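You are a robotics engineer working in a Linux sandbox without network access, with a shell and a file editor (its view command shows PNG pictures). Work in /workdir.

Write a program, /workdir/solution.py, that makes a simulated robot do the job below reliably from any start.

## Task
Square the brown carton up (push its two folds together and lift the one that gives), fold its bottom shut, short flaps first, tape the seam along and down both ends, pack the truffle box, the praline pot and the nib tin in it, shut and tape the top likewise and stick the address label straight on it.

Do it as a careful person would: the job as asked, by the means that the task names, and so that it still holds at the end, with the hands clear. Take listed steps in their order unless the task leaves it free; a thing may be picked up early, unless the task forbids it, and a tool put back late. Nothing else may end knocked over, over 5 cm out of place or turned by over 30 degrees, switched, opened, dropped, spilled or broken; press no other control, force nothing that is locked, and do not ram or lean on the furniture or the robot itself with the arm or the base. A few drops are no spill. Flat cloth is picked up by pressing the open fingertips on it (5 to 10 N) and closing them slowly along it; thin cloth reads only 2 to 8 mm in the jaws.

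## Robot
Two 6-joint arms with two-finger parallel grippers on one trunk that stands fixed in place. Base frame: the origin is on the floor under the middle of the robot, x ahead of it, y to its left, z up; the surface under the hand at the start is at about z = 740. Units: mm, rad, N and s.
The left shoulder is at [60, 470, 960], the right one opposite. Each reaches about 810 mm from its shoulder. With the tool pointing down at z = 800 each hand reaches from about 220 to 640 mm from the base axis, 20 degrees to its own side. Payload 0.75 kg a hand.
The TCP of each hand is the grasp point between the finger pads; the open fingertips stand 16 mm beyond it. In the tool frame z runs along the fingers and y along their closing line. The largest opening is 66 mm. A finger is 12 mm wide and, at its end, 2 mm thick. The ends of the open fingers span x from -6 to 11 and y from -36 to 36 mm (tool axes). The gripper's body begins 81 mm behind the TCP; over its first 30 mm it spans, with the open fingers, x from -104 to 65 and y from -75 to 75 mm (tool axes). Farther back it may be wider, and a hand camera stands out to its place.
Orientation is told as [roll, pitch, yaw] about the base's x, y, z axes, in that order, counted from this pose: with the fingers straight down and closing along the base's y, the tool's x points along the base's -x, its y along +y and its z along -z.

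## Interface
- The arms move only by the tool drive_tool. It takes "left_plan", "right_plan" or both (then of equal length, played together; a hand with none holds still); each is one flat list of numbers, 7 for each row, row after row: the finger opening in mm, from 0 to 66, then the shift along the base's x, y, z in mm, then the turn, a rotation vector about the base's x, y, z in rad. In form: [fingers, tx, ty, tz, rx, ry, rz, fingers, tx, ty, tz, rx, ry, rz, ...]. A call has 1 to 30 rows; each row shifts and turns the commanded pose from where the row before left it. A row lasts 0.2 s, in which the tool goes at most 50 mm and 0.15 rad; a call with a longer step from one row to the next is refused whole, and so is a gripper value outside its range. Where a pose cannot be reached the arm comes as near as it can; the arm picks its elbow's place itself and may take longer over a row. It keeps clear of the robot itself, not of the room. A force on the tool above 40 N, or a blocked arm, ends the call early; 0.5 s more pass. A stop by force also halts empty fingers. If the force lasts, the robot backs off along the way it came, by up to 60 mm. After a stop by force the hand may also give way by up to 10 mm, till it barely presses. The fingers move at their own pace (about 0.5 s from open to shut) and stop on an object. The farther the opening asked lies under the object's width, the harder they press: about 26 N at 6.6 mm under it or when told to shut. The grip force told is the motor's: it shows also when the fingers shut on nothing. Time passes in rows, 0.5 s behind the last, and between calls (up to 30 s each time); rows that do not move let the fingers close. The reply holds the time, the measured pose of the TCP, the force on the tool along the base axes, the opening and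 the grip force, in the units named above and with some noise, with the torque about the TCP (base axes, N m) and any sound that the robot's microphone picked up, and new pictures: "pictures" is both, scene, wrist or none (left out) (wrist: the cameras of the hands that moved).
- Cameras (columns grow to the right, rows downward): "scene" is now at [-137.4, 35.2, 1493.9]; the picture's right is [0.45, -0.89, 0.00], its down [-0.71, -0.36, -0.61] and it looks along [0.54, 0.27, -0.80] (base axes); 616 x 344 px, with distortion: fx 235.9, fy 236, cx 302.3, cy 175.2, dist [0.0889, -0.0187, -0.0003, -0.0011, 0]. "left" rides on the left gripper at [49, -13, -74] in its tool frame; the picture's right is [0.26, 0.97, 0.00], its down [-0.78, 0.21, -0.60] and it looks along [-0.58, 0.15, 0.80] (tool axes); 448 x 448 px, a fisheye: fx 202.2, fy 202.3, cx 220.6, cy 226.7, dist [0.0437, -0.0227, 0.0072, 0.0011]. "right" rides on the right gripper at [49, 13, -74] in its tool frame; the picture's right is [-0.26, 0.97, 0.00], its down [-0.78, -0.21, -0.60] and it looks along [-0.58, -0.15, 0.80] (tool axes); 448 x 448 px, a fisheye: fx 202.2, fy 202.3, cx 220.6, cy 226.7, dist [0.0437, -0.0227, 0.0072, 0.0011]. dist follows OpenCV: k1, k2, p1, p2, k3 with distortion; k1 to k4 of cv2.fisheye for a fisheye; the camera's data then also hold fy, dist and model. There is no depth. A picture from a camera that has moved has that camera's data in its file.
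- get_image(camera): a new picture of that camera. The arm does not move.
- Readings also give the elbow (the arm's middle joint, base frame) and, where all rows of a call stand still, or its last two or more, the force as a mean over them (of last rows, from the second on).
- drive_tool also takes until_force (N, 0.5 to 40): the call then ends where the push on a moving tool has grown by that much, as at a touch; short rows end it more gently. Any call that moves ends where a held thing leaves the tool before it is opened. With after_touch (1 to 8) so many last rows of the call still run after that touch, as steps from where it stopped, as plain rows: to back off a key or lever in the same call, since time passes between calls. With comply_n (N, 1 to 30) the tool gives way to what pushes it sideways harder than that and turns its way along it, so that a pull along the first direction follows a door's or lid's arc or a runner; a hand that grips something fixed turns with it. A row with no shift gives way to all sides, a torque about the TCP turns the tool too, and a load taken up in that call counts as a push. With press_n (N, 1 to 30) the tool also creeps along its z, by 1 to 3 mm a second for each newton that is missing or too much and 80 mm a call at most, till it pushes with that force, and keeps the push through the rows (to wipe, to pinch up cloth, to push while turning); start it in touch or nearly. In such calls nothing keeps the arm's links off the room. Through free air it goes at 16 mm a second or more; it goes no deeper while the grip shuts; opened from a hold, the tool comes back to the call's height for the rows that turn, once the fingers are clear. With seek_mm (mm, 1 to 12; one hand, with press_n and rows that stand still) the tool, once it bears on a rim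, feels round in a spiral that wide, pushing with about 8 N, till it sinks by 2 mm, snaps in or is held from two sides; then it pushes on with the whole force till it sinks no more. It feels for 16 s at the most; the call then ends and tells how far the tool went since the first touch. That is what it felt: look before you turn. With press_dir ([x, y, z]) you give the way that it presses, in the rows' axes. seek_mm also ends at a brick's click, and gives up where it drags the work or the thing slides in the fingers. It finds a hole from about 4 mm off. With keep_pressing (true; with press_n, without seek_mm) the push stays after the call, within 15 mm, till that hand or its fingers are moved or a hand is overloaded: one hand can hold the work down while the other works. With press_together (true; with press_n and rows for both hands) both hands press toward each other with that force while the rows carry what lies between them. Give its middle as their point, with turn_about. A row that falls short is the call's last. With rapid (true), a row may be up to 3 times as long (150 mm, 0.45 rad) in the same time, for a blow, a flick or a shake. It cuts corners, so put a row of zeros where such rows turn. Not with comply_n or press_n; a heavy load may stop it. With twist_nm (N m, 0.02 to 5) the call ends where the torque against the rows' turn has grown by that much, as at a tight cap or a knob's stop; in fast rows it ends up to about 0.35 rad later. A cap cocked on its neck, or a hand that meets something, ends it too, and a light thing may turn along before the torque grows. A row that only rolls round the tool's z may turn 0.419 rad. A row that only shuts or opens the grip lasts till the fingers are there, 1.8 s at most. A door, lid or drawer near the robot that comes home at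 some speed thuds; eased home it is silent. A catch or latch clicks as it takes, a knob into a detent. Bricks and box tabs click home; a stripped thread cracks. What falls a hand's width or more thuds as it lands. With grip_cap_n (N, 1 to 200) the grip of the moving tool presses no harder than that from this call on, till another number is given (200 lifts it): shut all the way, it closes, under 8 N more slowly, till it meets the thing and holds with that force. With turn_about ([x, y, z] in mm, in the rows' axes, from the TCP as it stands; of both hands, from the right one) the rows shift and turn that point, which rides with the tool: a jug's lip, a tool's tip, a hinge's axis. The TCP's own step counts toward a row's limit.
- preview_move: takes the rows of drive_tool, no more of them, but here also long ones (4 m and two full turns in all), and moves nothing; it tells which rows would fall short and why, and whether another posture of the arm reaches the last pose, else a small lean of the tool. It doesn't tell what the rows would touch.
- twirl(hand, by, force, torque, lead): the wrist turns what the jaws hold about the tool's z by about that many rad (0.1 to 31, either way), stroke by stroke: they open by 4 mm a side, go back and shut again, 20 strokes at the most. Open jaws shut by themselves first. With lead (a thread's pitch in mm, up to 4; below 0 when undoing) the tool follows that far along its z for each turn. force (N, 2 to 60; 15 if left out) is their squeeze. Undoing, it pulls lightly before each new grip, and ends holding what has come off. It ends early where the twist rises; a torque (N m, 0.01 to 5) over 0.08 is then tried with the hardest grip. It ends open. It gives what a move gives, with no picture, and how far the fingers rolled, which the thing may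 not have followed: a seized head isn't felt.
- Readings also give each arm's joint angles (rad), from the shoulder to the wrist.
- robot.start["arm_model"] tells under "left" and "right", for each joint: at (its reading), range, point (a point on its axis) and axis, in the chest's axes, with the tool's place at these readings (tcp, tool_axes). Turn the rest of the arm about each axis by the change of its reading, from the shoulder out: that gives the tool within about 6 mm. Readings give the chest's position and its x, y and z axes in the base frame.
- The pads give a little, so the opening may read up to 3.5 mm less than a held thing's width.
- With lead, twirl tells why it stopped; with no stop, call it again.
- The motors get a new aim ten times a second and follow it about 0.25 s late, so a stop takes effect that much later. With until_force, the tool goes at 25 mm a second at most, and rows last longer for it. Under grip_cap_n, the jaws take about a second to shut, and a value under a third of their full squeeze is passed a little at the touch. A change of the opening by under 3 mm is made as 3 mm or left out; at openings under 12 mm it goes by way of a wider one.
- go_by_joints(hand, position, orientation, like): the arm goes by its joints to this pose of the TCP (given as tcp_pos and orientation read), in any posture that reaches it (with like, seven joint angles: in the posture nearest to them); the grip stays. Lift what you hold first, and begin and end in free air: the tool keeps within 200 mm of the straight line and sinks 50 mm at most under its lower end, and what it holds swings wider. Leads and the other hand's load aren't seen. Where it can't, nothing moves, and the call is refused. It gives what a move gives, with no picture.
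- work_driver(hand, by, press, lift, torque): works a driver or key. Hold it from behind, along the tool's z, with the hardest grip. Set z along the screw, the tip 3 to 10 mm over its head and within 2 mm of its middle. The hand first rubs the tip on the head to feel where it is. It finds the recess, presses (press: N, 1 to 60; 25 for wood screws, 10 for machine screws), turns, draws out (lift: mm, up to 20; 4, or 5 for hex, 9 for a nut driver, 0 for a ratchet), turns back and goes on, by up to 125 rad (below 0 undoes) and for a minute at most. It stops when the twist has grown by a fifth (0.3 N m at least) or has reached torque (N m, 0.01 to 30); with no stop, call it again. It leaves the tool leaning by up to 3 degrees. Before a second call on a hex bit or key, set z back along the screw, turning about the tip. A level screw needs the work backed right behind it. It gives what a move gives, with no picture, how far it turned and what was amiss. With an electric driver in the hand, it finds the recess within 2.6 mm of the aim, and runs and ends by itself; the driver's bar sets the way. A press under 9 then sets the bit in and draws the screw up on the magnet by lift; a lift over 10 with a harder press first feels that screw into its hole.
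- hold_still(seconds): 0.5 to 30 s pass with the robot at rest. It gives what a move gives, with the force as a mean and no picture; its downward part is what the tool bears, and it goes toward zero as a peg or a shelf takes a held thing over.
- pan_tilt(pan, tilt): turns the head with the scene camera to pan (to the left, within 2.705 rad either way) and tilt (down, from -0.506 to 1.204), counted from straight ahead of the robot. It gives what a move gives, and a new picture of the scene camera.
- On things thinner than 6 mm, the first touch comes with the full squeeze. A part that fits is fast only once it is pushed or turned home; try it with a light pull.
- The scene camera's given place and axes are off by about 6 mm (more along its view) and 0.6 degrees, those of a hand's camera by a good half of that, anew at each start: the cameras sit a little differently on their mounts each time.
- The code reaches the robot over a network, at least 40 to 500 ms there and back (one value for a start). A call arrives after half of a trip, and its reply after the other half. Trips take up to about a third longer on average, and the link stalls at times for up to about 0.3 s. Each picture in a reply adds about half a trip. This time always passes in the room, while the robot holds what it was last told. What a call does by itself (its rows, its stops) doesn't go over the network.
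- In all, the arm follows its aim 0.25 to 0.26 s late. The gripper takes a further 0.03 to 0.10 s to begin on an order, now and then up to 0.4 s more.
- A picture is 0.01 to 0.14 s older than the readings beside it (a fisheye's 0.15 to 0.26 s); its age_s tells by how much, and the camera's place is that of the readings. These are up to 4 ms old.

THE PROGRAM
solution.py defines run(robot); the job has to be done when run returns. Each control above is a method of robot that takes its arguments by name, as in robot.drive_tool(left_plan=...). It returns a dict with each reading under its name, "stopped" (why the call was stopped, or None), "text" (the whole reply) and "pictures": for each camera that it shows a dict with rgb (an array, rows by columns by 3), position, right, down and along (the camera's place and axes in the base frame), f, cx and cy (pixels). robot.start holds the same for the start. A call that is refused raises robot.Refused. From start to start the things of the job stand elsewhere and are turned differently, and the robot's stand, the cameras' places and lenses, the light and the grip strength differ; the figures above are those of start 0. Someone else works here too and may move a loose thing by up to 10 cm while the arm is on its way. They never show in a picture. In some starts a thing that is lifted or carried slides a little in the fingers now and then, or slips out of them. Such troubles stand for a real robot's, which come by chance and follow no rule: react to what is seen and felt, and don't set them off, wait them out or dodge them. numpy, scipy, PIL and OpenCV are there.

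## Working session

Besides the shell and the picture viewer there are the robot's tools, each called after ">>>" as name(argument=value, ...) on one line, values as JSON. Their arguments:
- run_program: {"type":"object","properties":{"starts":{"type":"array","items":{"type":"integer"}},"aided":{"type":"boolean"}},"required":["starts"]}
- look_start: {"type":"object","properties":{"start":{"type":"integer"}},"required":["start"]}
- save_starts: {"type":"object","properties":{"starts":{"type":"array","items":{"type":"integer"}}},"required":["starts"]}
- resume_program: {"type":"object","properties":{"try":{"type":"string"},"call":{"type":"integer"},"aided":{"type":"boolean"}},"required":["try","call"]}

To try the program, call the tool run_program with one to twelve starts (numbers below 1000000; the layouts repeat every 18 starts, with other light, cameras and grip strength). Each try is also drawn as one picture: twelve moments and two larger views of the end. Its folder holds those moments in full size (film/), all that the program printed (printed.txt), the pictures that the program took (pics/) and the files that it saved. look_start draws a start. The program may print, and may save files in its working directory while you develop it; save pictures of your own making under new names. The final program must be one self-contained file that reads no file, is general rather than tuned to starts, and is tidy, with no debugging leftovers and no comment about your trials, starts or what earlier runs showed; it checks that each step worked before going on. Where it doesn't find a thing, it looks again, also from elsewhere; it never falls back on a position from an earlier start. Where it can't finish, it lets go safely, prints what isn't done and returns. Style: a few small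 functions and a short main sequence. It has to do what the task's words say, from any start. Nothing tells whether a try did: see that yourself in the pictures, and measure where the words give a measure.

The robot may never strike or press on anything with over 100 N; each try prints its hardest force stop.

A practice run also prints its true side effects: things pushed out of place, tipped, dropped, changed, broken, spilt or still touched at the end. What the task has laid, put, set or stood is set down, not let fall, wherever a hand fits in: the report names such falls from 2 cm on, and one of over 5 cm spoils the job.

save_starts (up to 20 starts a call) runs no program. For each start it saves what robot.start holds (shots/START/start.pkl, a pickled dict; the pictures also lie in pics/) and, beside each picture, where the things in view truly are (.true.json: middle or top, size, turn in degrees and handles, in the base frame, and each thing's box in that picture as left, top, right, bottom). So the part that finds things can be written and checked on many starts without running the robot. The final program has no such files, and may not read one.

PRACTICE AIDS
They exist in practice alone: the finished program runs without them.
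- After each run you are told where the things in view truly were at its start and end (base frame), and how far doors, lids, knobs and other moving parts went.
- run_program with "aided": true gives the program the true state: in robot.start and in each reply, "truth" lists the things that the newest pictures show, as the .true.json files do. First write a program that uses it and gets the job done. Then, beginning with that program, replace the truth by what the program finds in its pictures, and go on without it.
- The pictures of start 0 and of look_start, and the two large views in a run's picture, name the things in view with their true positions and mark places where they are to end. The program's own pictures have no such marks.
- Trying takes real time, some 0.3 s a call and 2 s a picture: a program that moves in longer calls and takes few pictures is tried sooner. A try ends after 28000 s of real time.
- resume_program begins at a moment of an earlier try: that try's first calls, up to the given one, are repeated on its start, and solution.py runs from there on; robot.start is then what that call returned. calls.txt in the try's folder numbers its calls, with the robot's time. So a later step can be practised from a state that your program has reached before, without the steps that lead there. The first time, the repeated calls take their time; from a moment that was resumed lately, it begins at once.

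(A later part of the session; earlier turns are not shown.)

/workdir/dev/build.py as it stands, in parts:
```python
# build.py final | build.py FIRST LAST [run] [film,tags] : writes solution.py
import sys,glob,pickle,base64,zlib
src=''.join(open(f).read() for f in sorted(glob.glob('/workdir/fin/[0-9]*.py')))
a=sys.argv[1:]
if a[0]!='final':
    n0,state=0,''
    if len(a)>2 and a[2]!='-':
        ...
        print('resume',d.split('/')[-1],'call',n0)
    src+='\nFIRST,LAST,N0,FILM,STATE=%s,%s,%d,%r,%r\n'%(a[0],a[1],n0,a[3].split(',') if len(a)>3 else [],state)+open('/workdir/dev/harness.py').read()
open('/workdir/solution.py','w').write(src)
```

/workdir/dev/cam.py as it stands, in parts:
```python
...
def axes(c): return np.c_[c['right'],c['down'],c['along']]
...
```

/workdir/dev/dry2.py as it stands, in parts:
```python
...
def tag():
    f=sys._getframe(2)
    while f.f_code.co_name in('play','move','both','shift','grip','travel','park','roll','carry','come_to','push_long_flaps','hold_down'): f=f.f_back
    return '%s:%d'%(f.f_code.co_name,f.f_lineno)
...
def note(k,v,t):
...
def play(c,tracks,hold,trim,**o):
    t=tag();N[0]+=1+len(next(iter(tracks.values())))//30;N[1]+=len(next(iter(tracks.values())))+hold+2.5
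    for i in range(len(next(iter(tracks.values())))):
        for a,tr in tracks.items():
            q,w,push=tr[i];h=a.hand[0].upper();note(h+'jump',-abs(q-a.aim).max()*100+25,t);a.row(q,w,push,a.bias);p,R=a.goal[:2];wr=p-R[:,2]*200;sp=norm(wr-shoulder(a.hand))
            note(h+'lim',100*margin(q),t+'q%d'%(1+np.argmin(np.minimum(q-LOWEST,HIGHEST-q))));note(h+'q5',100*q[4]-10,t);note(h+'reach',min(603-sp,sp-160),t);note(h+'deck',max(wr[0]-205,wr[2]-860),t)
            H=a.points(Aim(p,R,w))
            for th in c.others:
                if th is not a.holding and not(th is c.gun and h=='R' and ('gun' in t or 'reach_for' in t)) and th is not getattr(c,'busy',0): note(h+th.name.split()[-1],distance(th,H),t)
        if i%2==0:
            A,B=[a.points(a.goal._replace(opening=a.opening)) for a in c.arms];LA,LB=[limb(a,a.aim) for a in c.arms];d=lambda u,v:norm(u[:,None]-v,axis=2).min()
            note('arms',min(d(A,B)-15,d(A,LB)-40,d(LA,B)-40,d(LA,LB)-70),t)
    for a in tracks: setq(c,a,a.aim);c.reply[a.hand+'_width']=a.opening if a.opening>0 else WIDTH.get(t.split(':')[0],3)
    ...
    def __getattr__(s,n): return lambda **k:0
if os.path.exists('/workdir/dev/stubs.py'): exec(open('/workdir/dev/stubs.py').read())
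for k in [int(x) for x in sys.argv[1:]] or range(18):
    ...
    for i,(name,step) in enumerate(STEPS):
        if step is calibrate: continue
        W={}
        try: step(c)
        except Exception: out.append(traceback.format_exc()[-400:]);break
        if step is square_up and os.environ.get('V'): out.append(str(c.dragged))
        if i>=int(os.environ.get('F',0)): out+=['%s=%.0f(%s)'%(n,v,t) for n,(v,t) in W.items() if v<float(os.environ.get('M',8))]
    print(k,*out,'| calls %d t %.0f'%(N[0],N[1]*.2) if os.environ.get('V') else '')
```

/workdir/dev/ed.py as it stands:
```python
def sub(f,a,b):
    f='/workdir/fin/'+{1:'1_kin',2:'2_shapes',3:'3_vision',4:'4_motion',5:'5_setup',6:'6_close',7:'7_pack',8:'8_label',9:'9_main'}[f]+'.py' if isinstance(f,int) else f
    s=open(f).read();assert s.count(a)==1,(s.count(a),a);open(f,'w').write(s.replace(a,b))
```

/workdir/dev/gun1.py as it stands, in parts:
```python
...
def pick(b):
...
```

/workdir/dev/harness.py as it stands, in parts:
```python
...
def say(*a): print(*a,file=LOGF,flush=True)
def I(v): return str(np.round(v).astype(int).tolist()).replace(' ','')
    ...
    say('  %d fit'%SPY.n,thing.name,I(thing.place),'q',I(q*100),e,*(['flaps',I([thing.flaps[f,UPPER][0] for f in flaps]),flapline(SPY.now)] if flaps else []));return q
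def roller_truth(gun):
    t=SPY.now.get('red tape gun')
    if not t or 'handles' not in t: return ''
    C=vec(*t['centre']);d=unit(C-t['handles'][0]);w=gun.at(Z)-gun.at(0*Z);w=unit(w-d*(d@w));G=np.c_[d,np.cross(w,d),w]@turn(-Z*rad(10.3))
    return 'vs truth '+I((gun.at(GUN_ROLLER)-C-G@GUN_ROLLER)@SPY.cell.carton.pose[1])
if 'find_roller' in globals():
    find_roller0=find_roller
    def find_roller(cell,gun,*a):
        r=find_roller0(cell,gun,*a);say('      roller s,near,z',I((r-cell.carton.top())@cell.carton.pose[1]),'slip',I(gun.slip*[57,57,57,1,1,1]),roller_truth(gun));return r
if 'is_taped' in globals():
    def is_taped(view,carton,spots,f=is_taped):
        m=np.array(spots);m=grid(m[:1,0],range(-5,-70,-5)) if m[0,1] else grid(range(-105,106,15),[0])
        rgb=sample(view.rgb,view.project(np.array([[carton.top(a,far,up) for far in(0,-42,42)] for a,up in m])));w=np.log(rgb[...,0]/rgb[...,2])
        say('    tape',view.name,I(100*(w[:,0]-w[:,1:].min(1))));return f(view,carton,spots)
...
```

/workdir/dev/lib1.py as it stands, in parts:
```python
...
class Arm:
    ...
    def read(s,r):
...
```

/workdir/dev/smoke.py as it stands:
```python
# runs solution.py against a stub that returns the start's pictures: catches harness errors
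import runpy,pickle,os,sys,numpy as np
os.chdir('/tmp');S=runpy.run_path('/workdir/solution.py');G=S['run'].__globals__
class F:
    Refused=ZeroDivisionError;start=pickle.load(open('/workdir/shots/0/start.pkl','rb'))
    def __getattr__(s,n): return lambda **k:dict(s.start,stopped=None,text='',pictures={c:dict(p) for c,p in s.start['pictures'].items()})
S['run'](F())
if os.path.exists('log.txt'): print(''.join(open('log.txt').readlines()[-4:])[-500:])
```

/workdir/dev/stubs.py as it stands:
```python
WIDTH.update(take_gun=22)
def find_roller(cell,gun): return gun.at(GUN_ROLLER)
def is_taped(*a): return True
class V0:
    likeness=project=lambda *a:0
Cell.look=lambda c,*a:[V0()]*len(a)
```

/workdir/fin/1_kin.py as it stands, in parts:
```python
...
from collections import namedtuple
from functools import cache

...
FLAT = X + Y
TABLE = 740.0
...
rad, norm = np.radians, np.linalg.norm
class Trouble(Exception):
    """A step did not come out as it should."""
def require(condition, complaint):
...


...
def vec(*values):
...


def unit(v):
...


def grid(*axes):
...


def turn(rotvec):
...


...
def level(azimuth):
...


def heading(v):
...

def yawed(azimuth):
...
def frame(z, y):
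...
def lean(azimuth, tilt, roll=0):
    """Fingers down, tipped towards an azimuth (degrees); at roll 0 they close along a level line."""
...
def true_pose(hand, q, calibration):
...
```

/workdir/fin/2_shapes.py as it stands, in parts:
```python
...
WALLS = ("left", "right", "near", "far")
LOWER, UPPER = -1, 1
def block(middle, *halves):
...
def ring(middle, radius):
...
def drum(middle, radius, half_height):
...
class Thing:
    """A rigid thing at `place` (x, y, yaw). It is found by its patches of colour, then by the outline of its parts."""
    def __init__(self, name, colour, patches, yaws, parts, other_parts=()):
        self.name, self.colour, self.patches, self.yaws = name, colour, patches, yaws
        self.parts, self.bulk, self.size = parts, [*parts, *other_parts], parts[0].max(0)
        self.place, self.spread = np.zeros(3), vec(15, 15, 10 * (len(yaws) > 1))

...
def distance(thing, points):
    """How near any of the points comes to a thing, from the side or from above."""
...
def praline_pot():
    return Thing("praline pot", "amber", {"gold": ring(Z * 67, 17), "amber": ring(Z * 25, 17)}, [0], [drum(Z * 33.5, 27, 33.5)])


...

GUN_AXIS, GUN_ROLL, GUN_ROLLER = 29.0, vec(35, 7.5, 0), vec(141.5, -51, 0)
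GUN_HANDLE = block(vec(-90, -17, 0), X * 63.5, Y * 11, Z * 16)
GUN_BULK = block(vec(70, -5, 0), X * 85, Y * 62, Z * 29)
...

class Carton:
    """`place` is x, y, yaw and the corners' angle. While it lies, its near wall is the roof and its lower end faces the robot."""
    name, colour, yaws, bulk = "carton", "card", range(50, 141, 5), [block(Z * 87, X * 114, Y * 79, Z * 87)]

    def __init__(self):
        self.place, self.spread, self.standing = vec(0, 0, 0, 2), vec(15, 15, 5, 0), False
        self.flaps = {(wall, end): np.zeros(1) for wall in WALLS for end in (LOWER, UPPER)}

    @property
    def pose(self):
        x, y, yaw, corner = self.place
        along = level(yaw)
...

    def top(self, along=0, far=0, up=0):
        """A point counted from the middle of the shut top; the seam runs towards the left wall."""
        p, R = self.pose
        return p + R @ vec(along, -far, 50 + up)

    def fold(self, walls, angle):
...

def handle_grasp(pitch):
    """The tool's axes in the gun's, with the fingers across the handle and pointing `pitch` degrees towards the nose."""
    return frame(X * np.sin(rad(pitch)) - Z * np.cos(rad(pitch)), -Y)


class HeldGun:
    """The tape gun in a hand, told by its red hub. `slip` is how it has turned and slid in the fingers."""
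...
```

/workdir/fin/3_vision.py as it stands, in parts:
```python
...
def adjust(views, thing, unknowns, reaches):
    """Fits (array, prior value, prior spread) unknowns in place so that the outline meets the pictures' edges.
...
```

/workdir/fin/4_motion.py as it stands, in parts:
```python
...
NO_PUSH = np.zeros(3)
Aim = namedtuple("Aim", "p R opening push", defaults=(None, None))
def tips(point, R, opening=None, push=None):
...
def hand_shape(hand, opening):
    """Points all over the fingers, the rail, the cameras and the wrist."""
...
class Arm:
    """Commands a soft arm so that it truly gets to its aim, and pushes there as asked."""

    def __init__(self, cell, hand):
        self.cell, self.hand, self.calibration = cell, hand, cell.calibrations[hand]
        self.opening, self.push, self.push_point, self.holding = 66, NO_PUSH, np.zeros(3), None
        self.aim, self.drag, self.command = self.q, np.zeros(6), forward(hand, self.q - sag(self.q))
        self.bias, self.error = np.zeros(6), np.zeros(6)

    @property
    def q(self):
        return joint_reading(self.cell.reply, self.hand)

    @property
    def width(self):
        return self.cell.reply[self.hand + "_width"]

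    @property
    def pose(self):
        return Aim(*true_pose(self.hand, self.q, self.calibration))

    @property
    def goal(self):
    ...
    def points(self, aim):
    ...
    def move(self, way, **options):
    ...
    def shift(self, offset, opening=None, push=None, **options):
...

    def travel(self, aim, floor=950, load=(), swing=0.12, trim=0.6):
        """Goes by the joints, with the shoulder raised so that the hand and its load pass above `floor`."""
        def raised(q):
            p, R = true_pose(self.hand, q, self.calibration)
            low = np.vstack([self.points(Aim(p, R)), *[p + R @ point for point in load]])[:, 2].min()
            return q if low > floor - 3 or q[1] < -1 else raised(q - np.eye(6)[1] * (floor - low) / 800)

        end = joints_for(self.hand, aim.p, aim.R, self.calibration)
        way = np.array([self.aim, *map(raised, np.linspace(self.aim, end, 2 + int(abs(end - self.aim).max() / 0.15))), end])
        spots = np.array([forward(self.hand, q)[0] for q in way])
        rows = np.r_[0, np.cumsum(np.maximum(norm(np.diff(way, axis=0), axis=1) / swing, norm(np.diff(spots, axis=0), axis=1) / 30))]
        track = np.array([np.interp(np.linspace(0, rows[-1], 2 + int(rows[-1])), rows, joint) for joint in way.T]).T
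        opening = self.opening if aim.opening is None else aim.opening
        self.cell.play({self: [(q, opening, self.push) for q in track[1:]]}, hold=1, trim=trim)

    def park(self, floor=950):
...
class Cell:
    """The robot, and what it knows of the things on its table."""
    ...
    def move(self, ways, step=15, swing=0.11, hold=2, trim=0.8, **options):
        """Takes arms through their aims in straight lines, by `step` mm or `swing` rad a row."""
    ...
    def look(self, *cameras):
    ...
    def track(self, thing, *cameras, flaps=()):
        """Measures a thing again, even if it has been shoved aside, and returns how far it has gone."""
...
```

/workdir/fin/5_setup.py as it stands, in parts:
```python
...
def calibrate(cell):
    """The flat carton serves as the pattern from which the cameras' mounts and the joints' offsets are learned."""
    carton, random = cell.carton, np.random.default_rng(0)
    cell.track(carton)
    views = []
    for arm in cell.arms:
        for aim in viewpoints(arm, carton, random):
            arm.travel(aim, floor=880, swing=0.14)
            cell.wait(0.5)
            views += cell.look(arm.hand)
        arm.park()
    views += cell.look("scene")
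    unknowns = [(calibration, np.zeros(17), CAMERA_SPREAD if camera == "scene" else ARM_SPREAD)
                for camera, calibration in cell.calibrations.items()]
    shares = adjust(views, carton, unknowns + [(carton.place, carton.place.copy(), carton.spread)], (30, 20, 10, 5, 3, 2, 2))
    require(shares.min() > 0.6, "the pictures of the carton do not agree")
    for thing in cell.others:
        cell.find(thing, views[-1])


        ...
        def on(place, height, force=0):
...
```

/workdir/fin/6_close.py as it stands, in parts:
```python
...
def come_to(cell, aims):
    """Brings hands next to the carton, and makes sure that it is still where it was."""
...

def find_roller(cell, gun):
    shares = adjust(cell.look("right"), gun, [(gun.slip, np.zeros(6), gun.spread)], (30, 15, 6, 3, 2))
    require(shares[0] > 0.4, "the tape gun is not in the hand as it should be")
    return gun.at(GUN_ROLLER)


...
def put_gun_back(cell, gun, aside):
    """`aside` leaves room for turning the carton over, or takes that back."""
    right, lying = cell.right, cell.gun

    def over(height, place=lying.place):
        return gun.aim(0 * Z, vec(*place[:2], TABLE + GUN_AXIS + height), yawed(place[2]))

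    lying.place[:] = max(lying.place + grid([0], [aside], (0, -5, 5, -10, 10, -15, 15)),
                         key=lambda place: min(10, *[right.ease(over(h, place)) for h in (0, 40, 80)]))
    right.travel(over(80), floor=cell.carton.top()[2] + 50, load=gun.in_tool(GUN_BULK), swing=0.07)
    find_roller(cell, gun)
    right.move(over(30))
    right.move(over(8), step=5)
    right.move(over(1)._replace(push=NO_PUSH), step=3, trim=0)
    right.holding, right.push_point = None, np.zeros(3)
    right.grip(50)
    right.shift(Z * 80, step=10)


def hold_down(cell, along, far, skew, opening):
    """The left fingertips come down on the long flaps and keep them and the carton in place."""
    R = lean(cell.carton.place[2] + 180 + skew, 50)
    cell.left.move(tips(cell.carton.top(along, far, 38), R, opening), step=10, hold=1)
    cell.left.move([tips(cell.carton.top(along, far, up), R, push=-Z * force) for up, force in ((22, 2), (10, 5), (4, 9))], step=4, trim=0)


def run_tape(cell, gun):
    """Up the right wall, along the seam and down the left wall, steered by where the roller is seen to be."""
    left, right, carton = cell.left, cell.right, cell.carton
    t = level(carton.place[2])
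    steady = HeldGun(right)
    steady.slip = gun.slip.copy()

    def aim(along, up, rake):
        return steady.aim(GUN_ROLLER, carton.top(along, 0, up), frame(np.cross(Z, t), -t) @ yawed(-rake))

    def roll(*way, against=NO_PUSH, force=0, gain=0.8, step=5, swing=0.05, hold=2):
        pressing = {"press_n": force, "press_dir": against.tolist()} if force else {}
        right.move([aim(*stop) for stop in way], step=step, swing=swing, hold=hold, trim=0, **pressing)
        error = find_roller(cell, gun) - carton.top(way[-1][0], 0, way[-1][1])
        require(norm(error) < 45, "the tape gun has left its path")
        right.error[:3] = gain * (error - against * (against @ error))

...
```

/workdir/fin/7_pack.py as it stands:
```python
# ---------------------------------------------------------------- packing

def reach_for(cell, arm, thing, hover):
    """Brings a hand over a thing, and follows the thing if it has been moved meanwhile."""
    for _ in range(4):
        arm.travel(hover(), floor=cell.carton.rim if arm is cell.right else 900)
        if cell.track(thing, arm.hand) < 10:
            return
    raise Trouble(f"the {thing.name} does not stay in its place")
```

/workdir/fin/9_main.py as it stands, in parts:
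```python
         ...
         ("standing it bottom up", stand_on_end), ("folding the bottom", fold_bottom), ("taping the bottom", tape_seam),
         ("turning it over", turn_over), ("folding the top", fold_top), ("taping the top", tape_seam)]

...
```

```bash
cd /workdir && python3 - <<'E'
exec(open('/workdir/dev/ed.py').read())
sub(2,'''    return Thing("praline pot", "amber", {"gold": ring(Z * 67, 17), "amber": ring(Z * 25, 17)}, [0], [drum(Z * 33.5, 27, 33.5)])''',
'''    body = np.vstack([ring(Z * z, radius) for z, radius in ((0, 23), (6, 26.5), (48, 26.5), (67, 22.5))])
    return Thing("praline pot", None, {"gold": ring(Z * 67, 17), "amber": ring(Z * 25, 17)}, [0], [body])''')
s=open('fin/2_shapes.py').read()
a=s.index('GUN_AXIS, GUN_ROLL');b=s.index('class Carton')
s=s[:a]+'''GUN_ROLL, GUN_ROLLER, GUN_GRIP = vec(35, 7.5, 29), vec(141.5, -51, 29), vec(-41, -17, 25)


def tape_gun():
    patches = {"red": np.vstack([grid(range(-145, -30, 10), [-17], [40]), ring(GUN_ROLL + Z * 27, 22)[::2]]),
               "orange": ring(GUN_ROLL + Z * 24, 47)}
    parts = [drum(GUN_ROLL, 55, 24), block(vec(-90, -17, 29), X * 63.5, Y * 11, Z * 16)]
    return Thing("tape gun", "amber", patches, range(-60, 61, 6), parts, [block(vec(110, -30, 29), X * 45, Y * 35, Z * 29)])


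'''+s[b:]
a=s.index('def handle_grasp')
s=s[:a]+'''class Held:
    """A thing in a hand. In the thing's axes the TCP is at `grip` and the tool's axes are R; `slip` is what has changed since."""

    def __init__(self, arm, thing, grip, R, opening):
        self.arm, self.thing, self.grip, self.R, self.opening = arm, thing, grip, R, opening
        self.colour, self.parts = thing.colour, thing.parts
        self.slip, self.spread = np.zeros(6), vec(0.015, 0.08, 0.06, 5, 1, 4)

    def in_tool(self, points):
        return (points - self.grip - self.slip[3:]) @ turn(-self.slip[:3]) @ self.R

    def at(self, points):
        return self.arm.pose.p + self.in_tool(points) @ self.arm.pose.R.T

    def solids(self):
        return [self.at(part) for part in self.parts]

    def aim(self, point, spot, R):
        """The hand's pose that brings a point of the thing to a spot, with the thing's axes at R."""
        R = R @ turn(-self.slip[:3]) @ self.R
        return Aim(spot - R @ self.in_tool(point), R)

    def over(self, place, height=0):
        return self.aim(0 * Z, vec(*place[:2], TABLE + height), yawed(place[2]))

    def ease(self, place, things=(), heights=(0,)):
        return min(self.arm.ease(self.over(place, height)._replace(opening=self.opening), things) for height in heights)


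'''
open('fin/2_shapes.py','w').write(s)
sub(4,"def travel(self, aim, floor=950, load=(), swing=0.12, trim=0.6):","def travel(self, aim, floor=950, trim=0.6):")
sub(4,'''        def raised(q):
            p, R = true_pose(self.hand, q, self.calibration)
            low = np.vstack([self.points(Aim(p, R)), *[p + R @ point for point in load]])[:, 2].min()
''','''        shape, swing = hand_shape(self.hand, 66), 0.13
        if self.holding:
            shape, swing = np.vstack([shape, self.holding.in_tool(np.vstack(self.holding.thing.bulk))]), 0.08

        def raised(q):
            p, R = true_pose(self.hand, q, self.calibration)
            low = p[2] + (shape @ R[2]).min()
''')
sub(5,"floor=880, swing=0.14","floor=880")
s=open('fin/4_motion.py').read().rstrip()+'''


# ---------------------------------------------------------------- picking up and setting down

def pick_up(cell, thing, choose, floor, squeeze):
    """Takes a thing by the grasp that `choose` finds, and follows it if it is moved while the hand is on its way."""
    for _ in range(4):
        held = choose()
        arm = held.arm
        arm.travel(held.over(thing.place, 75)._replace(opening=held.opening), floor)
        if cell.track(thing, arm.hand) < 10:
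            break
    else:
        raise Trouble(f"the {thing.name} does not stay in its place")
    arm.move(held.over(thing.place, 30))
    arm.move(held.over(thing.place), step=5)
    arm.grip(0, hold=7, grip_cap_n=squeeze)
    require(arm.width > 15, f"the {thing.name} is not between the fingers")
    arm.holding = held
    return held


def check_hold(cell, held):
    """Sees how a thing sits in the hand."""
    shares = adjust(cell.look(held.arm.hand), held, [(held.slip, np.zeros(6), held.spread)], (30, 15, 6, 3, 2))
    require(held.arm.width > 15 and shares[0] > 0.4, f"the {held.thing.name} is not in the hand as it should be")


def set_down(cell, held, place, floor, hover=80, height=1):
    arm = held.arm
    arm.travel(held.over(place, hover), floor)
    check_hold(cell, held)
    for above in (*range(hover - 50, 30, -50), 22, 7):
        arm.move(held.over(place, height + above), step=10 if above > 10 else 5)
    arm.move(held.over(place, height)._replace(push=NO_PUSH), step=3, trim=0)
    arm.holding, held.thing.place[:] = None, place
    arm.grip(held.opening, grip_cap_n=200)
    arm.shift(Z * hover, step=12)


'''
open('fin/4_motion.py','w').write(s)
s=open('fin/6_close.py').read()
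a=s.index('def find_roller');b=s.index('def hold_down')
s=s[:a]+'''def handle_grasp(pitch, skew=0):
    """The tool's axes in the gun's, with the fingers across the handle and pointing `pitch` degrees towards the nose."""
    return yawed(skew) @ frame(X * np.sin(rad(pitch)) - Z * np.cos(rad(pitch)), -Y)


def take_gun(cell):
    """Once lifted, the gun swings till its handle rests against the hand, and the camera sees the red hub of its roll."""
    right, lying = cell.right, cell.gun
    grasps = [Held(right, lying, GUN_GRIP, handle_grasp(pitch, skew), 50) for skew in (0, -4, 4, -8, 8) for pitch in (44, 37, 30)]
    gun = pick_up(cell, lying, lambda: max(grasps, key=lambda grasp: min(6, grasp.ease(lying.place, (), (0, 75)))), cell.carton.rim, 200)
    gun.R, gun.colour, gun.parts = handle_grasp(53), "hub", [ring(GUN_ROLL + Z * 25.5, 37)]
    right.push_point = gun.in_tool(GUN_ROLL)
    right.shift(Z * 60, push=Z * 4, step=8, hold=3, trim=0)
    check_hold(cell, gun)
    return gun


def put_gun_back(cell, gun, aside):
    places = cell.gun.place + grid([0], [aside], (0, -5, 5, -10, 10, -15, 15))
    set_down(cell, gun, max(places, key=lambda place: min(10, gun.ease(place, (), (0, 40, 80)))), cell.carton.top()[2] + 50)
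    cell.right.push_point = np.zeros(3)


'''+s[b:]
s=s.replace('''    steady = HeldGun(right)
    steady.slip = gun.slip.copy()
''','''    steady = copy(gun)
    steady.slip = gun.slip.copy()
''').replace('''        error = find_roller(cell, gun) - carton''','''        check_hold(cell, gun)
        error = gun.at(GUN_ROLLER) - carton''').replace(", load=gun.in_tool(GUN_BULK), swing=0.07","")
open('fin/6_close.py','w').write(s)
sub(1,"from functools import cache","from copy import copy\nfrom functools import cache")
open('fin/7_pack.py','w').write('''# ---------------------------------------------------------------- packing

# Where each thing goes, counted from the carton's middle, and how the right hand holds it to clear the flaps.
Slot = namedtuple("Slot", "along far heading tilt ahead")
SLOTS = {"truffle box": Slot(-20, 0, -90, 26, 20), "praline pot": Slot(33, 32, -90, 22, 0), "nib tin": Slot(33, -32, 80, 22, 0)}


def from_above(arm, good, azimuth, tilt, ahead):
    """A grasp of a thing near its top, the fingers tipped towards `azimuth` in the thing's axes."""
    grip = level(azimuth) * ahead + Z * (good.size[2] - (10 if good.round else 4))
    return Held(arm, good, grip, lean(azimuth, tilt), min(66, 2 * good.size[1] + 13))


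def best_grasp(arm, good, place, obstacles, tilt, ahead):
    grasps = [from_above(arm, good, azimuth, tilt, ahead) for azimuth in range(0, 360, 20 if good.round else 180)]
    return max(((grasp.ease(place, obstacles), grasp) for grasp in grasps), key=lambda option: option[0])


def free_room(good, place, obstacles):
    outline = np.vstack(good.parts) @ yawed(place[2]).T + vec(*place[:2], TABLE)
    outline = np.vstack([outline, (outline + outline[::-1]) / 2, (outline + np.roll(outline, 4, 0)) / 2])
    return min(outline[:, 0].min() - 275, *[distance(thing, outline * FLAT) for thing in obstacles])


def plan_handover(cell, good, obstacles):
    """A grasp for the left hand, and a free place within the reach of both hands."""
    slot = SLOTS[good.name]
    picks = [best_grasp(cell.left, good, good.place, obstacles, tilt, ahead)
             for tilt in (0, 12, 24, 36, 48) for ahead in ((0,) if good.round else (0, -22, 22, -45, 45))]
    picks = sorted(picks, key=lambda pick: norm(pick[1].grip[:2]) / 9 - min(pick[0], 25))[:6]
    options = []
    for place in grid(range(310, 540, 25), range(0, 140, 20), [0] if good.round else range(20, 120, 20)):
        room = free_room(good, place, obstacles)
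        if room > 8:
            room = min(room + 5, best_grasp(cell.right, good, place, obstacles, slot.tilt, slot.ahead)[0])
        for ease, grasp in picks * (room > 5):
            for turned in place + grid([0], [0], range(0, 360, 45 if good.round else 180)):
                eases = np.minimum((room, ease, grasp.ease(turned, obstacles)), 25)
                options.append((eases.min() + eases.mean() / 3 - norm(grasp.grip[:2]) / 9, grasp, turned))
    require(options, f"there is no room to hand the {good.name} over")
    return max(options, key=lambda option: option[0])[1:]


def lift_clear(cell, held, obstacles):
    """Lifts a thing up and away from its neighbours."""
    good = held.thing
    away = max(np.vstack([0 * Z, ring(0 * Z, 20)]), key=lambda shift: min(15, free_room(good, good.place + shift, obstacles)))
    held.arm.move([held.over(good.place, 8), held.over(good.place + away, 25), held.over(good.place + away, 90)], step=10)
    check_hold(cell, held)


def pack(cell, good):
    """The left hand brings a thing within the reach of the right one, which stands it in the carton."""
    left, right, carton, slot = cell.left, cell.right, cell.carton, SLOTS[good.name]
    obstacles = [thing for thing in (carton, *cell.others) if thing is not good]

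    def right_grasp():
        ease, grasp = best_grasp(right, good, good.place, obstacles, slot.tilt, slot.ahead)
        require(ease > 0, f"the {good.name} is out of the right hand's reach")
        return grasp

    for thing in (carton, *cell.goods):
        cell.track(thing)
    if best_grasp(right, good, good.place, obstacles, slot.tilt, slot.ahead)[0] < 8:
        held = pick_up(cell, good, lambda: plan_handover(cell, good, obstacles)[0], 890, 12)
        place = plan_handover(cell, good, obstacles)[1]
        lift_clear(cell, held, obstacles)
        set_down(cell, held, place, 835, hover=95)
        left.park(floor=890)
        cell.track(good)
    held = pick_up(cell, good, right_grasp, carton.rim, 12)
    lift_clear(cell, held, obstacles)
    cell.track(carton)
    place = vec(*carton.top(slot.along, slot.far)[:2], carton.place[2] + slot.heading - heading(held.R[:, 2]))
    set_down(cell, held, place, carton.rim - 5, hover=195, height=9)
    cell.goods.remove(good)
    right.park(floor=carton.rim)


''')
sub(2,'''        self.place, self.spread = np.zeros(3), vec(15, 15, 10 * (len(yaws) > 1))''','''        self.round = len(yaws) == 1
        self.place, self.spread = np.zeros(3), vec(15, 15, 0 if self.round else 10)''')
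E
grep -h "down\b\|out " runs/053_start0/log.txt | head -12 | cut -c1-220; grep -h "'name'" runs/053_start0/log.txt | cut -c1-260 | head -12
```

```text
21 down t492  L [309  62 768] e[-1.1  2.1 -1.6] 0.6d F[-3  4  2] w43.7 | 
40 down t537  R [ 417 -169  773] e[-0.9 -1.6 -2. ] 0.4d F[ 0 -1  2] w43.7 | bbf=90 fbf=90 lbf=90 lw=90 rbf=90
42 out t542  R [ 418 -167  958] e[ 0.3 -0.5  3.1] 0.4d F[ 0  2 -5] w54.6 | bbf=90 fbf=90 lw=90 rbf=90
52 down t562  L [335  60 797] e[-0.4 -0.   0.1] 0.2d F[0 0 2] w53.6 | 
70 down t599  R [ 395 -116  801] e[-1.8  0.8 -0.8] 0.5d F[0 0 3] w53.0 | bbf=90 fbf=90 lbf=90 lw=90 rbf=90
72 out t604  R [ 396 -117  986] e[-0.7  0.1  3.6] 0.4d F[ 2  2 -4] w64.2 | bbf=90 fbf=90 lbf=90 lw=90
83 down t635  L [334  61 802] e[-1.5  0.6 -0.1] 0.3d F[0 0 2] w53.0 | 
102 down t678  R [ 344 -154  807] e[ 0.2 -0.4  0.4] 0.4d F[0 0 0] w53.3 | bbf=90 lbf=90 lw=90 rbf=90
104 out t683  R [ 345 -152  988] e[0.7 1.7 1.3] 0.4d F[ 2  1 -4] w66.0 | bbf=90 fbf=90 lbf=90 lw=90
{'name': 'truffle box', 'centre': [302.0, 72.0, 757.0], 'size': [130.0, 45.0, 34.0], 'yaw': 100.0, 'tilt': 0, 'foot_top_z': [740.0, 774.0]} [310.  60. 770.]
{'name': 'truffle box', 'centre': [401.0, -174.0, 960.0], 'size': [130.0, 45.0, 34.0], 'yaw': 36.0, 'tilt': 2, 'foot_top_z': [941.0, 979.0]}
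{'name': 'truffle box', 'centre': [400.0, -177.0, 763.0], 'size': [130.0, 45.0, 34.0], 'yaw': 36.0, 'tilt': 5, 'foot_top_z': [744.0, 782.0]} [-17.77  -0.22 -27.  ]
{'name': 'praline pot', 'centre': [328.0, 60.0, 773.0], 'size': [54.0, 54.0, 67.0], 'yaw': -7.0, 'tilt': 0, 'foot_top_z': [740.0, 807.0]} [335.  60. 797.]
{'name': 'praline pot', 'centre': [397.0, -112.0, 973.0], 'size': [54.0, 54.0, 67.0], 'yaw': 9.0, 'tilt': 1, 'foot_top_z': [939.0, 1007.0]}
{'name': 'praline pot', 'centre': [396.0, -117.0, 780.0], 'size': [54.0, 54.0, 67.0], 'yaw': 9.0, 'tilt': 7, 'foot_top_z': [743.0, 818.0]} [ 32.3   31.31 -10.  ]
{'name': 'nib tin', 'centre': [332.0, 70.0, 776.0], 'size': [56.0, 56.0, 72.0], 'yaw': 141.0, 'tilt': 0, 'foot_top_z': [740.0, 812.0]} [335.  60. 802.]
{'name': 'nib tin', 'centre': [344.0, -150.0, 977.0], 'size': [56.0, 56.0, 72.0], 'yaw': -33.0, 'tilt': 2, 'foot_top_z': [939.0, 1014.0]}
{'name': 'nib tin', 'centre': [345.0, -155.0, 783.0], 'size': [56.0, 56.0, 72.0], 'yaw': -32.0, 'tilt': 5, 'foot_top_z': [744.0, 822.0]} [ 31.4  -32.23  -7.  ]
```

```bash
cd /workdir && python3 - <<'E'
exec(open('/workdir/dev/ed.py').read())
s=open('fin/7_pack.py').read()
a=s.index('def from_above');b=s.index('def lift_clear')
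s=s[:a]+'''def best_grasp(arm, good, place, obstacles, tilts, aheads):
    """The roomiest grasp near the top of a thing, and its room. `ahead` counts from the middle, the way the fingers are tipped."""
    options = []
    for tilt, ahead, azimuth in grid(tilts, aheads, range(0, 360, 20 if good.round else 180)):
        grip = level(azimuth) * ahead + Z * (good.size[2] - (10 if good.round else 4))
        grasp = Held(arm, good, grip, lean(azimuth, tilt), min(66, 2 * good.size[1] + 13))
        room = min(30, grasp.ease(place, obstacles))
        options.append((min(room, 15) + room / 4 - abs(ahead) / 9 - abs(tilt - 20) / 20, grasp, room))
    return max(options, key=lambda option: option[0])[1:]


def packing_grasp(cell, good, place, obstacles):
    slot = SLOTS[good.name]
    return best_grasp(cell.right, good, place, obstacles, [slot.tilt], [slot.ahead])


def free_room(good, place, obstacles):
    outline = good.parts[0] * FLAT @ yawed(place[2]).T + vec(*place[:2], TABLE)
    outline = np.vstack([outline * share + np.roll(outline, 4, 0) * (1 - share) for share in (0.25, 0.5, 0.75, 1)])
    return min(outline[:, 0].min() - 270, *[distance(thing, outline) for thing in obstacles])


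def handover_place(cell, held, obstacles):
    """A free place where the left hand can leave a thing and the right hand can take it."""
    good, options = held.thing, [(-np.inf, None)]
    for place in grid(range(310, 560, 20), range(-20, 140, 20), [0] if good.round else range(0, 180, 15)):
        room = free_room(good, place, obstacles) + 5
        room = min(room, packing_grasp(cell, good, place, obstacles)[1]) if room > 12 else 0
        for turned in place + grid([0], [0], range(0, 360, 30 if good.round else 180)) if room > 5 else ():
            options.append((min(room, held.ease(turned, obstacles, (0, 95))) - norm((turned - good.place)[:2]) / 100, turned))
    room, place = max(options, key=lambda option: option[0])
    require(room > 0, f"there is no room to hand the {good.name} over")
    return place


'''+s[b:]
a=s.index('    def right_grasp');b=s.index('    lift_clear(cell, held, obstacles)\n    cell.track(carton)')
s=s[:a]+'''    def left_grasp():
        return best_grasp(left, good, good.place, obstacles, range(0, 49, 12), [0] if good.round else (0, -22, 22, -45, 45))[0]

    def right_grasp():
        grasp, room = packing_grasp(cell, good, good.place, obstacles)
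        require(room > 0, f"the {good.name} is out of the right hand's reach")
        return grasp

    for thing in (carton, *cell.goods):
        cell.track(thing)
    if packing_grasp(cell, good, good.place, obstacles)[1] < 8:
        held = pick_up(cell, good, left_grasp, 890, 12)
        place = handover_place(cell, held, obstacles)
        lift_clear(cell, held, obstacles)
        set_down(cell, held, place, 830, hover=95)
        left.park(floor=890)
        cell.track(good)
    held = pick_up(cell, good, right_grasp, carton.rim, 12)
'''+s[b:]
s=s.replace("def pack(cell, good):","def pack_next(cell):").replace("left, right, carton, slot = cell.left, cell.right, cell.carton, SLOTS[good.name]","left, right, carton, good = cell.left, cell.right, cell.carton, cell.goods[0]")
s=s.replace("    cell.track(carton)\n    place = vec","    cell.track(carton)\n    slot = SLOTS[good.name]\n    place = vec").replace("height=9","height=8")
open('fin/7_pack.py','w').write(s)
open('fin/8_label.py','w').write('''# ---------------------------------------------------------------- the label

def take_label(cell):
    """Pinches the label where it overhangs its feeder and draws it off. Returns how the hand is turned against it."""
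    left, label = cell.left, cell.label

    def pinch(skew, back, up):
        return Aim(label.at(vec(-55, 0, 77 + up)) - level(label.place[2] + skew) * back, lean(label.place[2] + skew, 72, 90), 24)

    for _ in range(4):
        skew = max((0, -10, 10, -20, 20, -30, 30, -40), key=lambda skew: min(12, *[left.ease(pinch(skew, back, 0), [cell.carton]) for back in (0, 60, 100)]))
        left.travel(pinch(skew, 60, 25), floor=880)
        if cell.track(label, "left") < 8:
            break
    left.move(pinch(skew, 26, 0), step=10)
    left.move(pinch(skew, 0, 0), step=5)
    left.grip(0, grip_cap_n=200)
    left.move([Aim(pinch(skew, 0, back / 4).p - level(label.place[2]) * back, left.goal.R) for back in (15, 50, 100)], step=5, trim=0)
    left.shift(Z * 70, step=10)
    return skew


def stick_label(cell):
    """The left hand lowers the label till its drooping end lies on the far long flap; the right one presses it on."""
    left, right, carton = cell.left, cell.right, cell.carton
    skew = take_label(cell)
    cell.track(carton)

    def lay(along, up, tilt):
        return Aim(carton.top(along, 30, up), lean(carton.place[2] + 180 + skew, tilt, 90))

    def press(along, up, force=0):
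        return tips(carton.top(along, 30, up), lean(carton.place[2], 28), 44, -Z * force)

    left.move(lay(150, 120, 72))
    come_to(cell, lambda: {right: press(-70, 70)})
    left.move(lay(44, 80, 72))
    for along, up, tilt in ((44, 62, 72), (46, 48, 72), (52, 32, 70), (55, 20, 66), (55, 13, 64)):
        left.move(lay(along, up, tilt), step=5)
    for along in (-44, -15, 15, 45):
        right.move(press(along, 10), step=8)
        right.move(press(along, 0, 7), step=3, hold=3, trim=0)
        right.move(press(along, 12), step=4, hold=0, trim=0)
        if along == -15:
            left.grip(10)
            left.move([lay(70, 18, 64), lay(100, 30, 64)], step=4, trim=0)
            left.move(lay(160, 80, 64))
    for arm in cell.arms:
        arm.park(floor=900)


''')
sub(9,'''("turning it over", turn_over), ("folding the top", fold_top), ("taping the top", tape_seam)]''','''("turning it over", turn_over), ("packing the truffle box", pack_next), ("packing the praline pot", pack_next),
         ("packing the nib tin", pack_next), ("folding the top", fold_top), ("taping the top", tape_seam), ("sticking the label on", stick_label)]''')
open('dev/stubs.py','w').write('''WIDTH.update(pick_up=22)
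def check_hold(cell,held): pass
def is_taped(*a): return True
Cell.look=lambda c,*a:[0]*len(a)
pu=pick_up
def pick_up(c,th,*a):
    c.busy=th;h=pu(c,th,*a)
    if os.environ.get('V'): out.append('%s %s t%.0f a%.0f'%(h.arm.hand[0],th.place.round(),np.degrees(np.arccos(-h.R[2,2])),h.grip[0]))
    return h
''')
s=open('dev/dry2.py').read()
s=s.replace("'push_long_flaps','hold_down')","'push_long_flaps','hold_down')").replace("if th is not a.holding and not(th is c.gun and h=='R' and ('gun' in t or 'reach_for' in t)) and th is not getattr(c,'busy',0):","if not(th is getattr(c,'busy',0) and step not in(turn_over,fold_top)) and not(th is c.label and step is stick_label):")
s=s.replace("        if i%2==0:","""            if step in(pack_next,stick_label) and 'set_down' not in t and 'stick_label' not in t: note(h+'carton',distance(c.carton,H) if step is pack_next else distance(Thing('',0,0,[0],[block(vec(*c.carton.top()[:2],50),level(124)*114,level(34)*79,Z*50)]),H),t)
        if i%2==0:""")
s=s.replace("if step is calibrate: continue","if step is calibrate: continue\n        if os.environ.get('SKIP') and 1<i<7:\n            c.carton.place[:]=391,-164,124,90;c.carton.standing=True\n            for w in WALLS: c.carton.flaps[w,LOWER][0]=90\n            continue\n        if i>int(os.environ.get('L',99)): break")
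open('dev/dry2.py','w').write(s)
s=open('dev/harness.py').read()
a=s.index('def roller_truth');b=s.index("if 'is_taped' in")
s=s[:a]+'''def roller_truth(gun):
    t=SPY.now.get('red tape gun')
    if not t or 'handles' not in t: return ''
    C=vec(*t['centre']);d=unit(C-t['handles'][0]);w=gun.at(Z)-gun.at(0*Z);w=unit(w-d*(d@w));G=np.c_[d,np.cross(w,d),w]@turn(-Z*rad(10.3))
    return 'vs truth '+I((gun.at(GUN_ROLLER)-C-G@(GUN_ROLLER*FLAT))@SPY.cell.carton.pose[1])
def adjust(views,thing,unknowns,reaches,f=adjust):
    q=f(views,thing,unknowns,reaches)
    if isinstance(thing,Held):
        c=SPY.cell;t=SPY.now.get(thing.thing.name)
        say('      held',I(q*100),'slip',I(thing.slip*[57,57,57,1,1,1]),*(['roller',I((thing.at(GUN_ROLLER)-c.carton.top())@c.carton.pose[1]),roller_truth(thing)] if thing.thing is c.gun else
            ['vs truth',I(thing.at(Z*thing.thing.size[2]/2)-t['centre']),'tilt',t['tilt']] if t else []))
    return q
'''+s[b:]
open('dev/harness.py','w').write(s)
E
time SKIP=1 V=1 F=7 L=9 python3 dev/dry2.py 2>&1 | cut -c1-420
```

```text
0 l [578.  88.   3.] t48 a-22 r [350.  40. 345.] t26 a20 l [405. 134.   6.] t24 a0 r [350.  80.   0.] t22 a0 l [380. 346.   5.] t24 a0 r [350.  80. 150.] t22 a0 | calls 88 t 229
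1 l [495. 131. 169.] t0 a0 r [310.  40. 270.] t26 a-20 Rcarton=4(lift_clear:47) r [369. 118.  -7.] t22 a0 Rreach=2(lift_clear:47) l [342. 278. -19.] t24 a0 r [350.  80. 150.] t22 a0 | calls 75 t 202
2 l [585.  83. -62.] t24 a0 r [330.  80.  75.] t26 a20 l [472. 274.  31.] t24 a0 r [350.  80.  30.] t22 a0 l [414. 148. 168.] t24 a0 r [350.  80.   0.] t22 a0 | calls 89 t 238
3 l [464. 281.  29.] t24 a0 r [350.  60.  90.] t26 a20 l [399. 171. 175.] t24 a0 r [350.  80.   0.] t22 a0 l [342. 308. 168.] t24 a0 r [350.  80.   0.] t22 a0 | calls 89 t 244
4 l [473. 243. -52.] t12 a0 r [330.  80.  75.] t26 a20 l [446. 106. 103.] t24 a0 r [350.  80.  60.] t22 a0 l [ 310.  284. -172.] t24 a0 r [330.  80.   0.] t22 a0 | calls 89 t 236
5 l [505. 219. 112.] t12 a0 r [330.  60.  90.] t26 a20 l [396. 134.  70.] t24 a0 r [350.  80.   0.] t22 a0 l [405. 275. -57.] t24 a0 r [350.  80. 120.] t22 a0 | calls 88 t 231
6 l [475. 250.   8.] t24 a0 r [310. 100.  90.] t26 a20 l [395. 113.  51.] t24 a0 r [350.  80.   0.] t22 a0 l [267. 304. -92.] t24 a0 r [330.  80.   0.] t22 a0 | calls 88 t 232
7 l [474. 111. -94.] t12 a0 r [330.  80.  75.] t26 a20 l [ 470.  268. -172.] t24 a0 r [350.  80.   0.] t22 a0 l [387. 317.   5.] t24 a0 r [350.  80.   0.] t22 a0 | calls 89 t 238
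8 l [490. 204. -55.] t12 a0 r [310.  40. 270.] t26 a-20 l [381. 294. -32.] t24 a0 r [330.  60. 330.] t22 a0 l [379. 129.  10.] t24 a0 r [350.  80.   0.] t22 a0 | calls 87 t 216
9 l [342. 144. -13.] t12 a0 r [330.  80.  75.] t26 a20 l [603.  88.  32.] t36 a0 r [350.  80.  90.] t22 a0 l [338. 292.  52.] t24 a0 r [330.  80.   0.] t22 a0 | calls 88 t 228
10 l [444. 230. 160.] t12 a0 r [310.  40. 270.] t26 a-20 l [481.  63.   4.] t12 a0 r [330.  60.   0.] t22 a0 r [381. 107. -17.] t22 a0 Rreach=6(lift_clear:47) | calls 75 t 194
11 l [ 507.  217. -117.] t12 a0 r [330.  80. 255.] t26 a-20 l [444.  95.  75.] t24 a0 r [350.  80.  30.] t22 a0 l [ 348.  224. -139.] t24 a0 r [350.  80.   0.] t22 a0 | calls 88 t 230
12 l [446. 242.  88.] t0 a0 r [330.  60. 285.] t26 a-20 l [361. 165. -37.] t24 a0 r [350.  80. 150.] t22 a0 l [335. 306. -50.] t24 a0 r [330.  80. 120.] t22 a0 | calls 90 t 248
13 l [370. 202.   4.] t24 a0 r [330.  80. 255.] t26 a-20 l [352. 289.  96.] t24 a0 r [350.  80.   0.] t22 a0 l [491. 276. 103.] t24 a0 r [350.  80.   0.] t22 a0 | calls 88 t 228
14 l [400. 187.  78.] t24 a0 r [330.  80. 255.] t26 a-20 r [458.  61. -46.] t22 a0 Rreach=4(lift_clear:47) l [616. 263. 177.] t24 a0 r [350.  80.  60.] t22 a0 | calls 75 t 200
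15 l [485. 156.  97.] t24 a45 r [350.  60.  15.] t26 a20 Llabel=6(pick_up:189) l [336. 164. -71.] t24 a0 r [330.  80. 120.] t22 a0 l [350. 289. 134.] t24 a0 r [350.  80. 120.] t22 a0 | calls 88 t 236
16 l [491. 250. -16.] t0 a0 r [330.  60. 105.] t26 a20 l [433. 100. 143.] t24 a0 r [350.  80. 120.] t22 a0 l [419. 339.  61.] t24 a0 r [350.  80.   0.] t22 a0 | calls 88 t 227
17 l [383. 289. -99.] t24 a0 r [410.  60. 240.] t26 a-20 r [325. 136.  30.] t22 a0 Rreach=6(set_down:205) l [563.  90.  97.] t36 a0 r [350.  80.  90.] t22 a0 | calls 74 t 191
real	0m39.280s
user	0m39.348s
sys	0m0.060s
```

```bash
cd /workdir && python3 - <<'E'
exec(open('/workdir/dev/ed.py').read())
sub(7,"room = min(30, grasp.ease(place, obstacles))","room = min(30, grasp.ease(place, obstacles), grasp.ease(place, (), [90]))")
sub(7,"obstacles)[1] < 8:","obstacles)[1] < 12:")
sub('dev/dry2.py',"if os.environ.get('SKIP') and 1<i<7:","if os.environ.get('SKIP') and 1<i<int(os.environ['SKIP']):\n            if i>6 and c.goods: c.goods.pop()")
E
SKIP=12 F=12 python3 dev/dry2.py 2>&1 | cut -c1-250; python3 dev/build.py 7 9 069_start0 && python3 dev/smoke.py | tail -2
```

```text
0 
1 
2 Llim=-45(stick_label:39q4) 
3 Ljump=1(stick_label:35) Llim=-114(stick_label:39q4) 
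4 Ljump=-5(stick_label:35) Llim=-171(stick_label:39q4) Lcarton=-13(take_label:16) 
5 Ljump=3(stick_label:35) Llim=-148(stick_label:39q4) 
6 Ljump=-2(stick_label:35) Llim=-171(stick_label:39q4) Lcarton=-7(take_label:16) 
7 
8 
9 
10 
11 
12 
13 
14 Ljump=0(stick_label:35) Llim=-148(stick_label:39q4) Lcarton=5(take_label:18) 
15 
16 
17 
resume 069_start0 call 273
== end call 274 cpu 1
```

```bash
cd /workdir && python3 - <<'E'
exec(open('/workdir/dev/ed.py').read())
sub(2,'''    name, colour, yaws, bulk = "carton", "card", range(50, 141, 5), [block(Z * 87, X * 114, Y * 79, Z * 87)]
''','''    name, colour, yaws = "carton", "card", range(50, 141, 5)
''')
sub(2,'''    def top(self, along=0''','''    @property
    def bulk(self):
        height = self.top()[2] - TABLE + 74 * (self.flaps["far", UPPER][0] < 70)
        return [block(Z * height / 2, X * 114, Y * 79, Z * height / 2)]

    def top(self, along=0''')
open('fin/8_label.py','w').write('''# ---------------------------------------------------------------- the label

def label_pinch(point, yaw, tilt, skew, opening=None):
    """The fingers lie above and below a label that points towards `yaw`, and come from `skew` degrees aside."""
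    return Aim(point, yawed(yaw) @ turn(Y * rad(90 - tilt)) @ lean(skew, 90, 90), opening)


def laying(carton, skew, along, up, tilt):
    return label_pinch(carton.top(along, 30, up), carton.place[2] + 180, tilt, skew)


def take_label(cell):
    """Pinches the label where it overhangs its feeder and draws it off. Returns the skew of the pinch."""
    left, label, carton = cell.left, cell.label, cell.carton

    def pinch(skew, back, up=0, away=0):
        point = label.at(vec(-55 - away, 0, 77 + up) - level(skew) * back)
        return label_pinch(point, label.place[2], 72, skew, 24 * (away == 0))

    def room(skew):
        aims = [pinch(skew, 0), pinch(skew, 50), pinch(skew, 0, 50, 90)]
        return min(10, *[left.ease(aim, [carton]) for aim in aims],
                   *[left.ease(laying(carton, skew, *stop)) for stop in ((50, 80, 72), (55, 13, 64), (110, 40, 64))])

    for _ in range(4):
        skew = max(sorted(range(-45, 31, 5), key=abs), key=room)
        left.travel(pinch(skew, 50, 25), floor=880)
        if cell.track(label, "left") < 8:
            break
    left.move(pinch(skew, 26), step=10)
    left.move(pinch(skew, 0), step=5)
    left.grip(0, grip_cap_n=200)
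    left.move([pinch(skew, 0, up, away) for up, away in ((4, 15), (12, 45), (50, 90))], step=5, trim=0)
    left.shift(Z * 60, step=10)
    return skew


def stick_label(cell):
    """The left hand lowers the label till its drooping end lies on the far long flap; the right one presses it on."""
    left, right, carton = cell.left, cell.right, cell.carton

    def press(along, up, force=0):
        return tips(carton.top(along, 30, up), lean(carton.place[2], 28), 44, -Z * force)

    skew = take_label(cell)
    cell.track(carton)
    left.travel(laying(carton, skew, 60, 125, 72), floor=975)
    come_to(cell, lambda: {right: press(-80, 70)})
    left.move(laying(carton, skew, 44, 80, 72))
    for stop in ((44, 62, 72), (46, 48, 72), (52, 32, 70), (55, 20, 66), (55, 13, 64)):
        left.move(laying(carton, skew, *stop), step=5)
    for along in (-44, -15, 15, 45):
        right.move(press(along, 10), step=8)
        right.move(press(along, 0, 7), step=3, hold=3, trim=0)
        right.move(press(along, 12), step=4, hold=0, trim=0)
        if along == -15:
            left.grip(10)
            left.move([laying(carton, skew, *stop) for stop in ((70, 18, 64), (100, 30, 64))], step=4, trim=0)
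            left.shift(Z * 60)
            left.park(floor=900)
    right.park(floor=900)


''')
sub('dev/dry2.py',"            if i>6 and c.goods: c.goods.pop()","            if i>6 and c.goods: c.goods.pop()\n            if i>9: c.carton.fold(WALLS,90)")
s=open('dev/dry2.py').read();a=s.index("distance(c.carton,H) if step");b=s.index(",t)\n        if i%2");open('dev/dry2.py','w').write(s[:a]+"distance(c.carton,H)"+s[b:])
open('dev/stubs.py','a').write('''tl=take_label
def take_label(c):
    s=tl(c);out.append('skew %d'%s);return s
''')
E
SKIP=12 F=12 python3 dev/dry2.py 2>&1 | cut -c1-250; python3 dev/build.py 7 9 069_start0 && python3 dev/smoke.py | tail -2
```

```text
0 skew 5 
1 skew 5 
2 skew 5 
3 skew -15 
4 skew -45 Llim=5(stick_label:59q6) Lcarton=1(take_label:33) 
5 skew -20 
6 skew -45 Llim=5(stick_label:59q6) Lcarton=5(take_label:31) 
7 skew 5 
8 skew 5 
9 skew 5 
10 skew 5 
11 skew 5 
12 skew 5 
13 skew 5 
14 skew -15 
15 skew 5 
16 skew 5 
17 skew 5 
resume 069_start0 call 273
== end call 274 cpu 1
```

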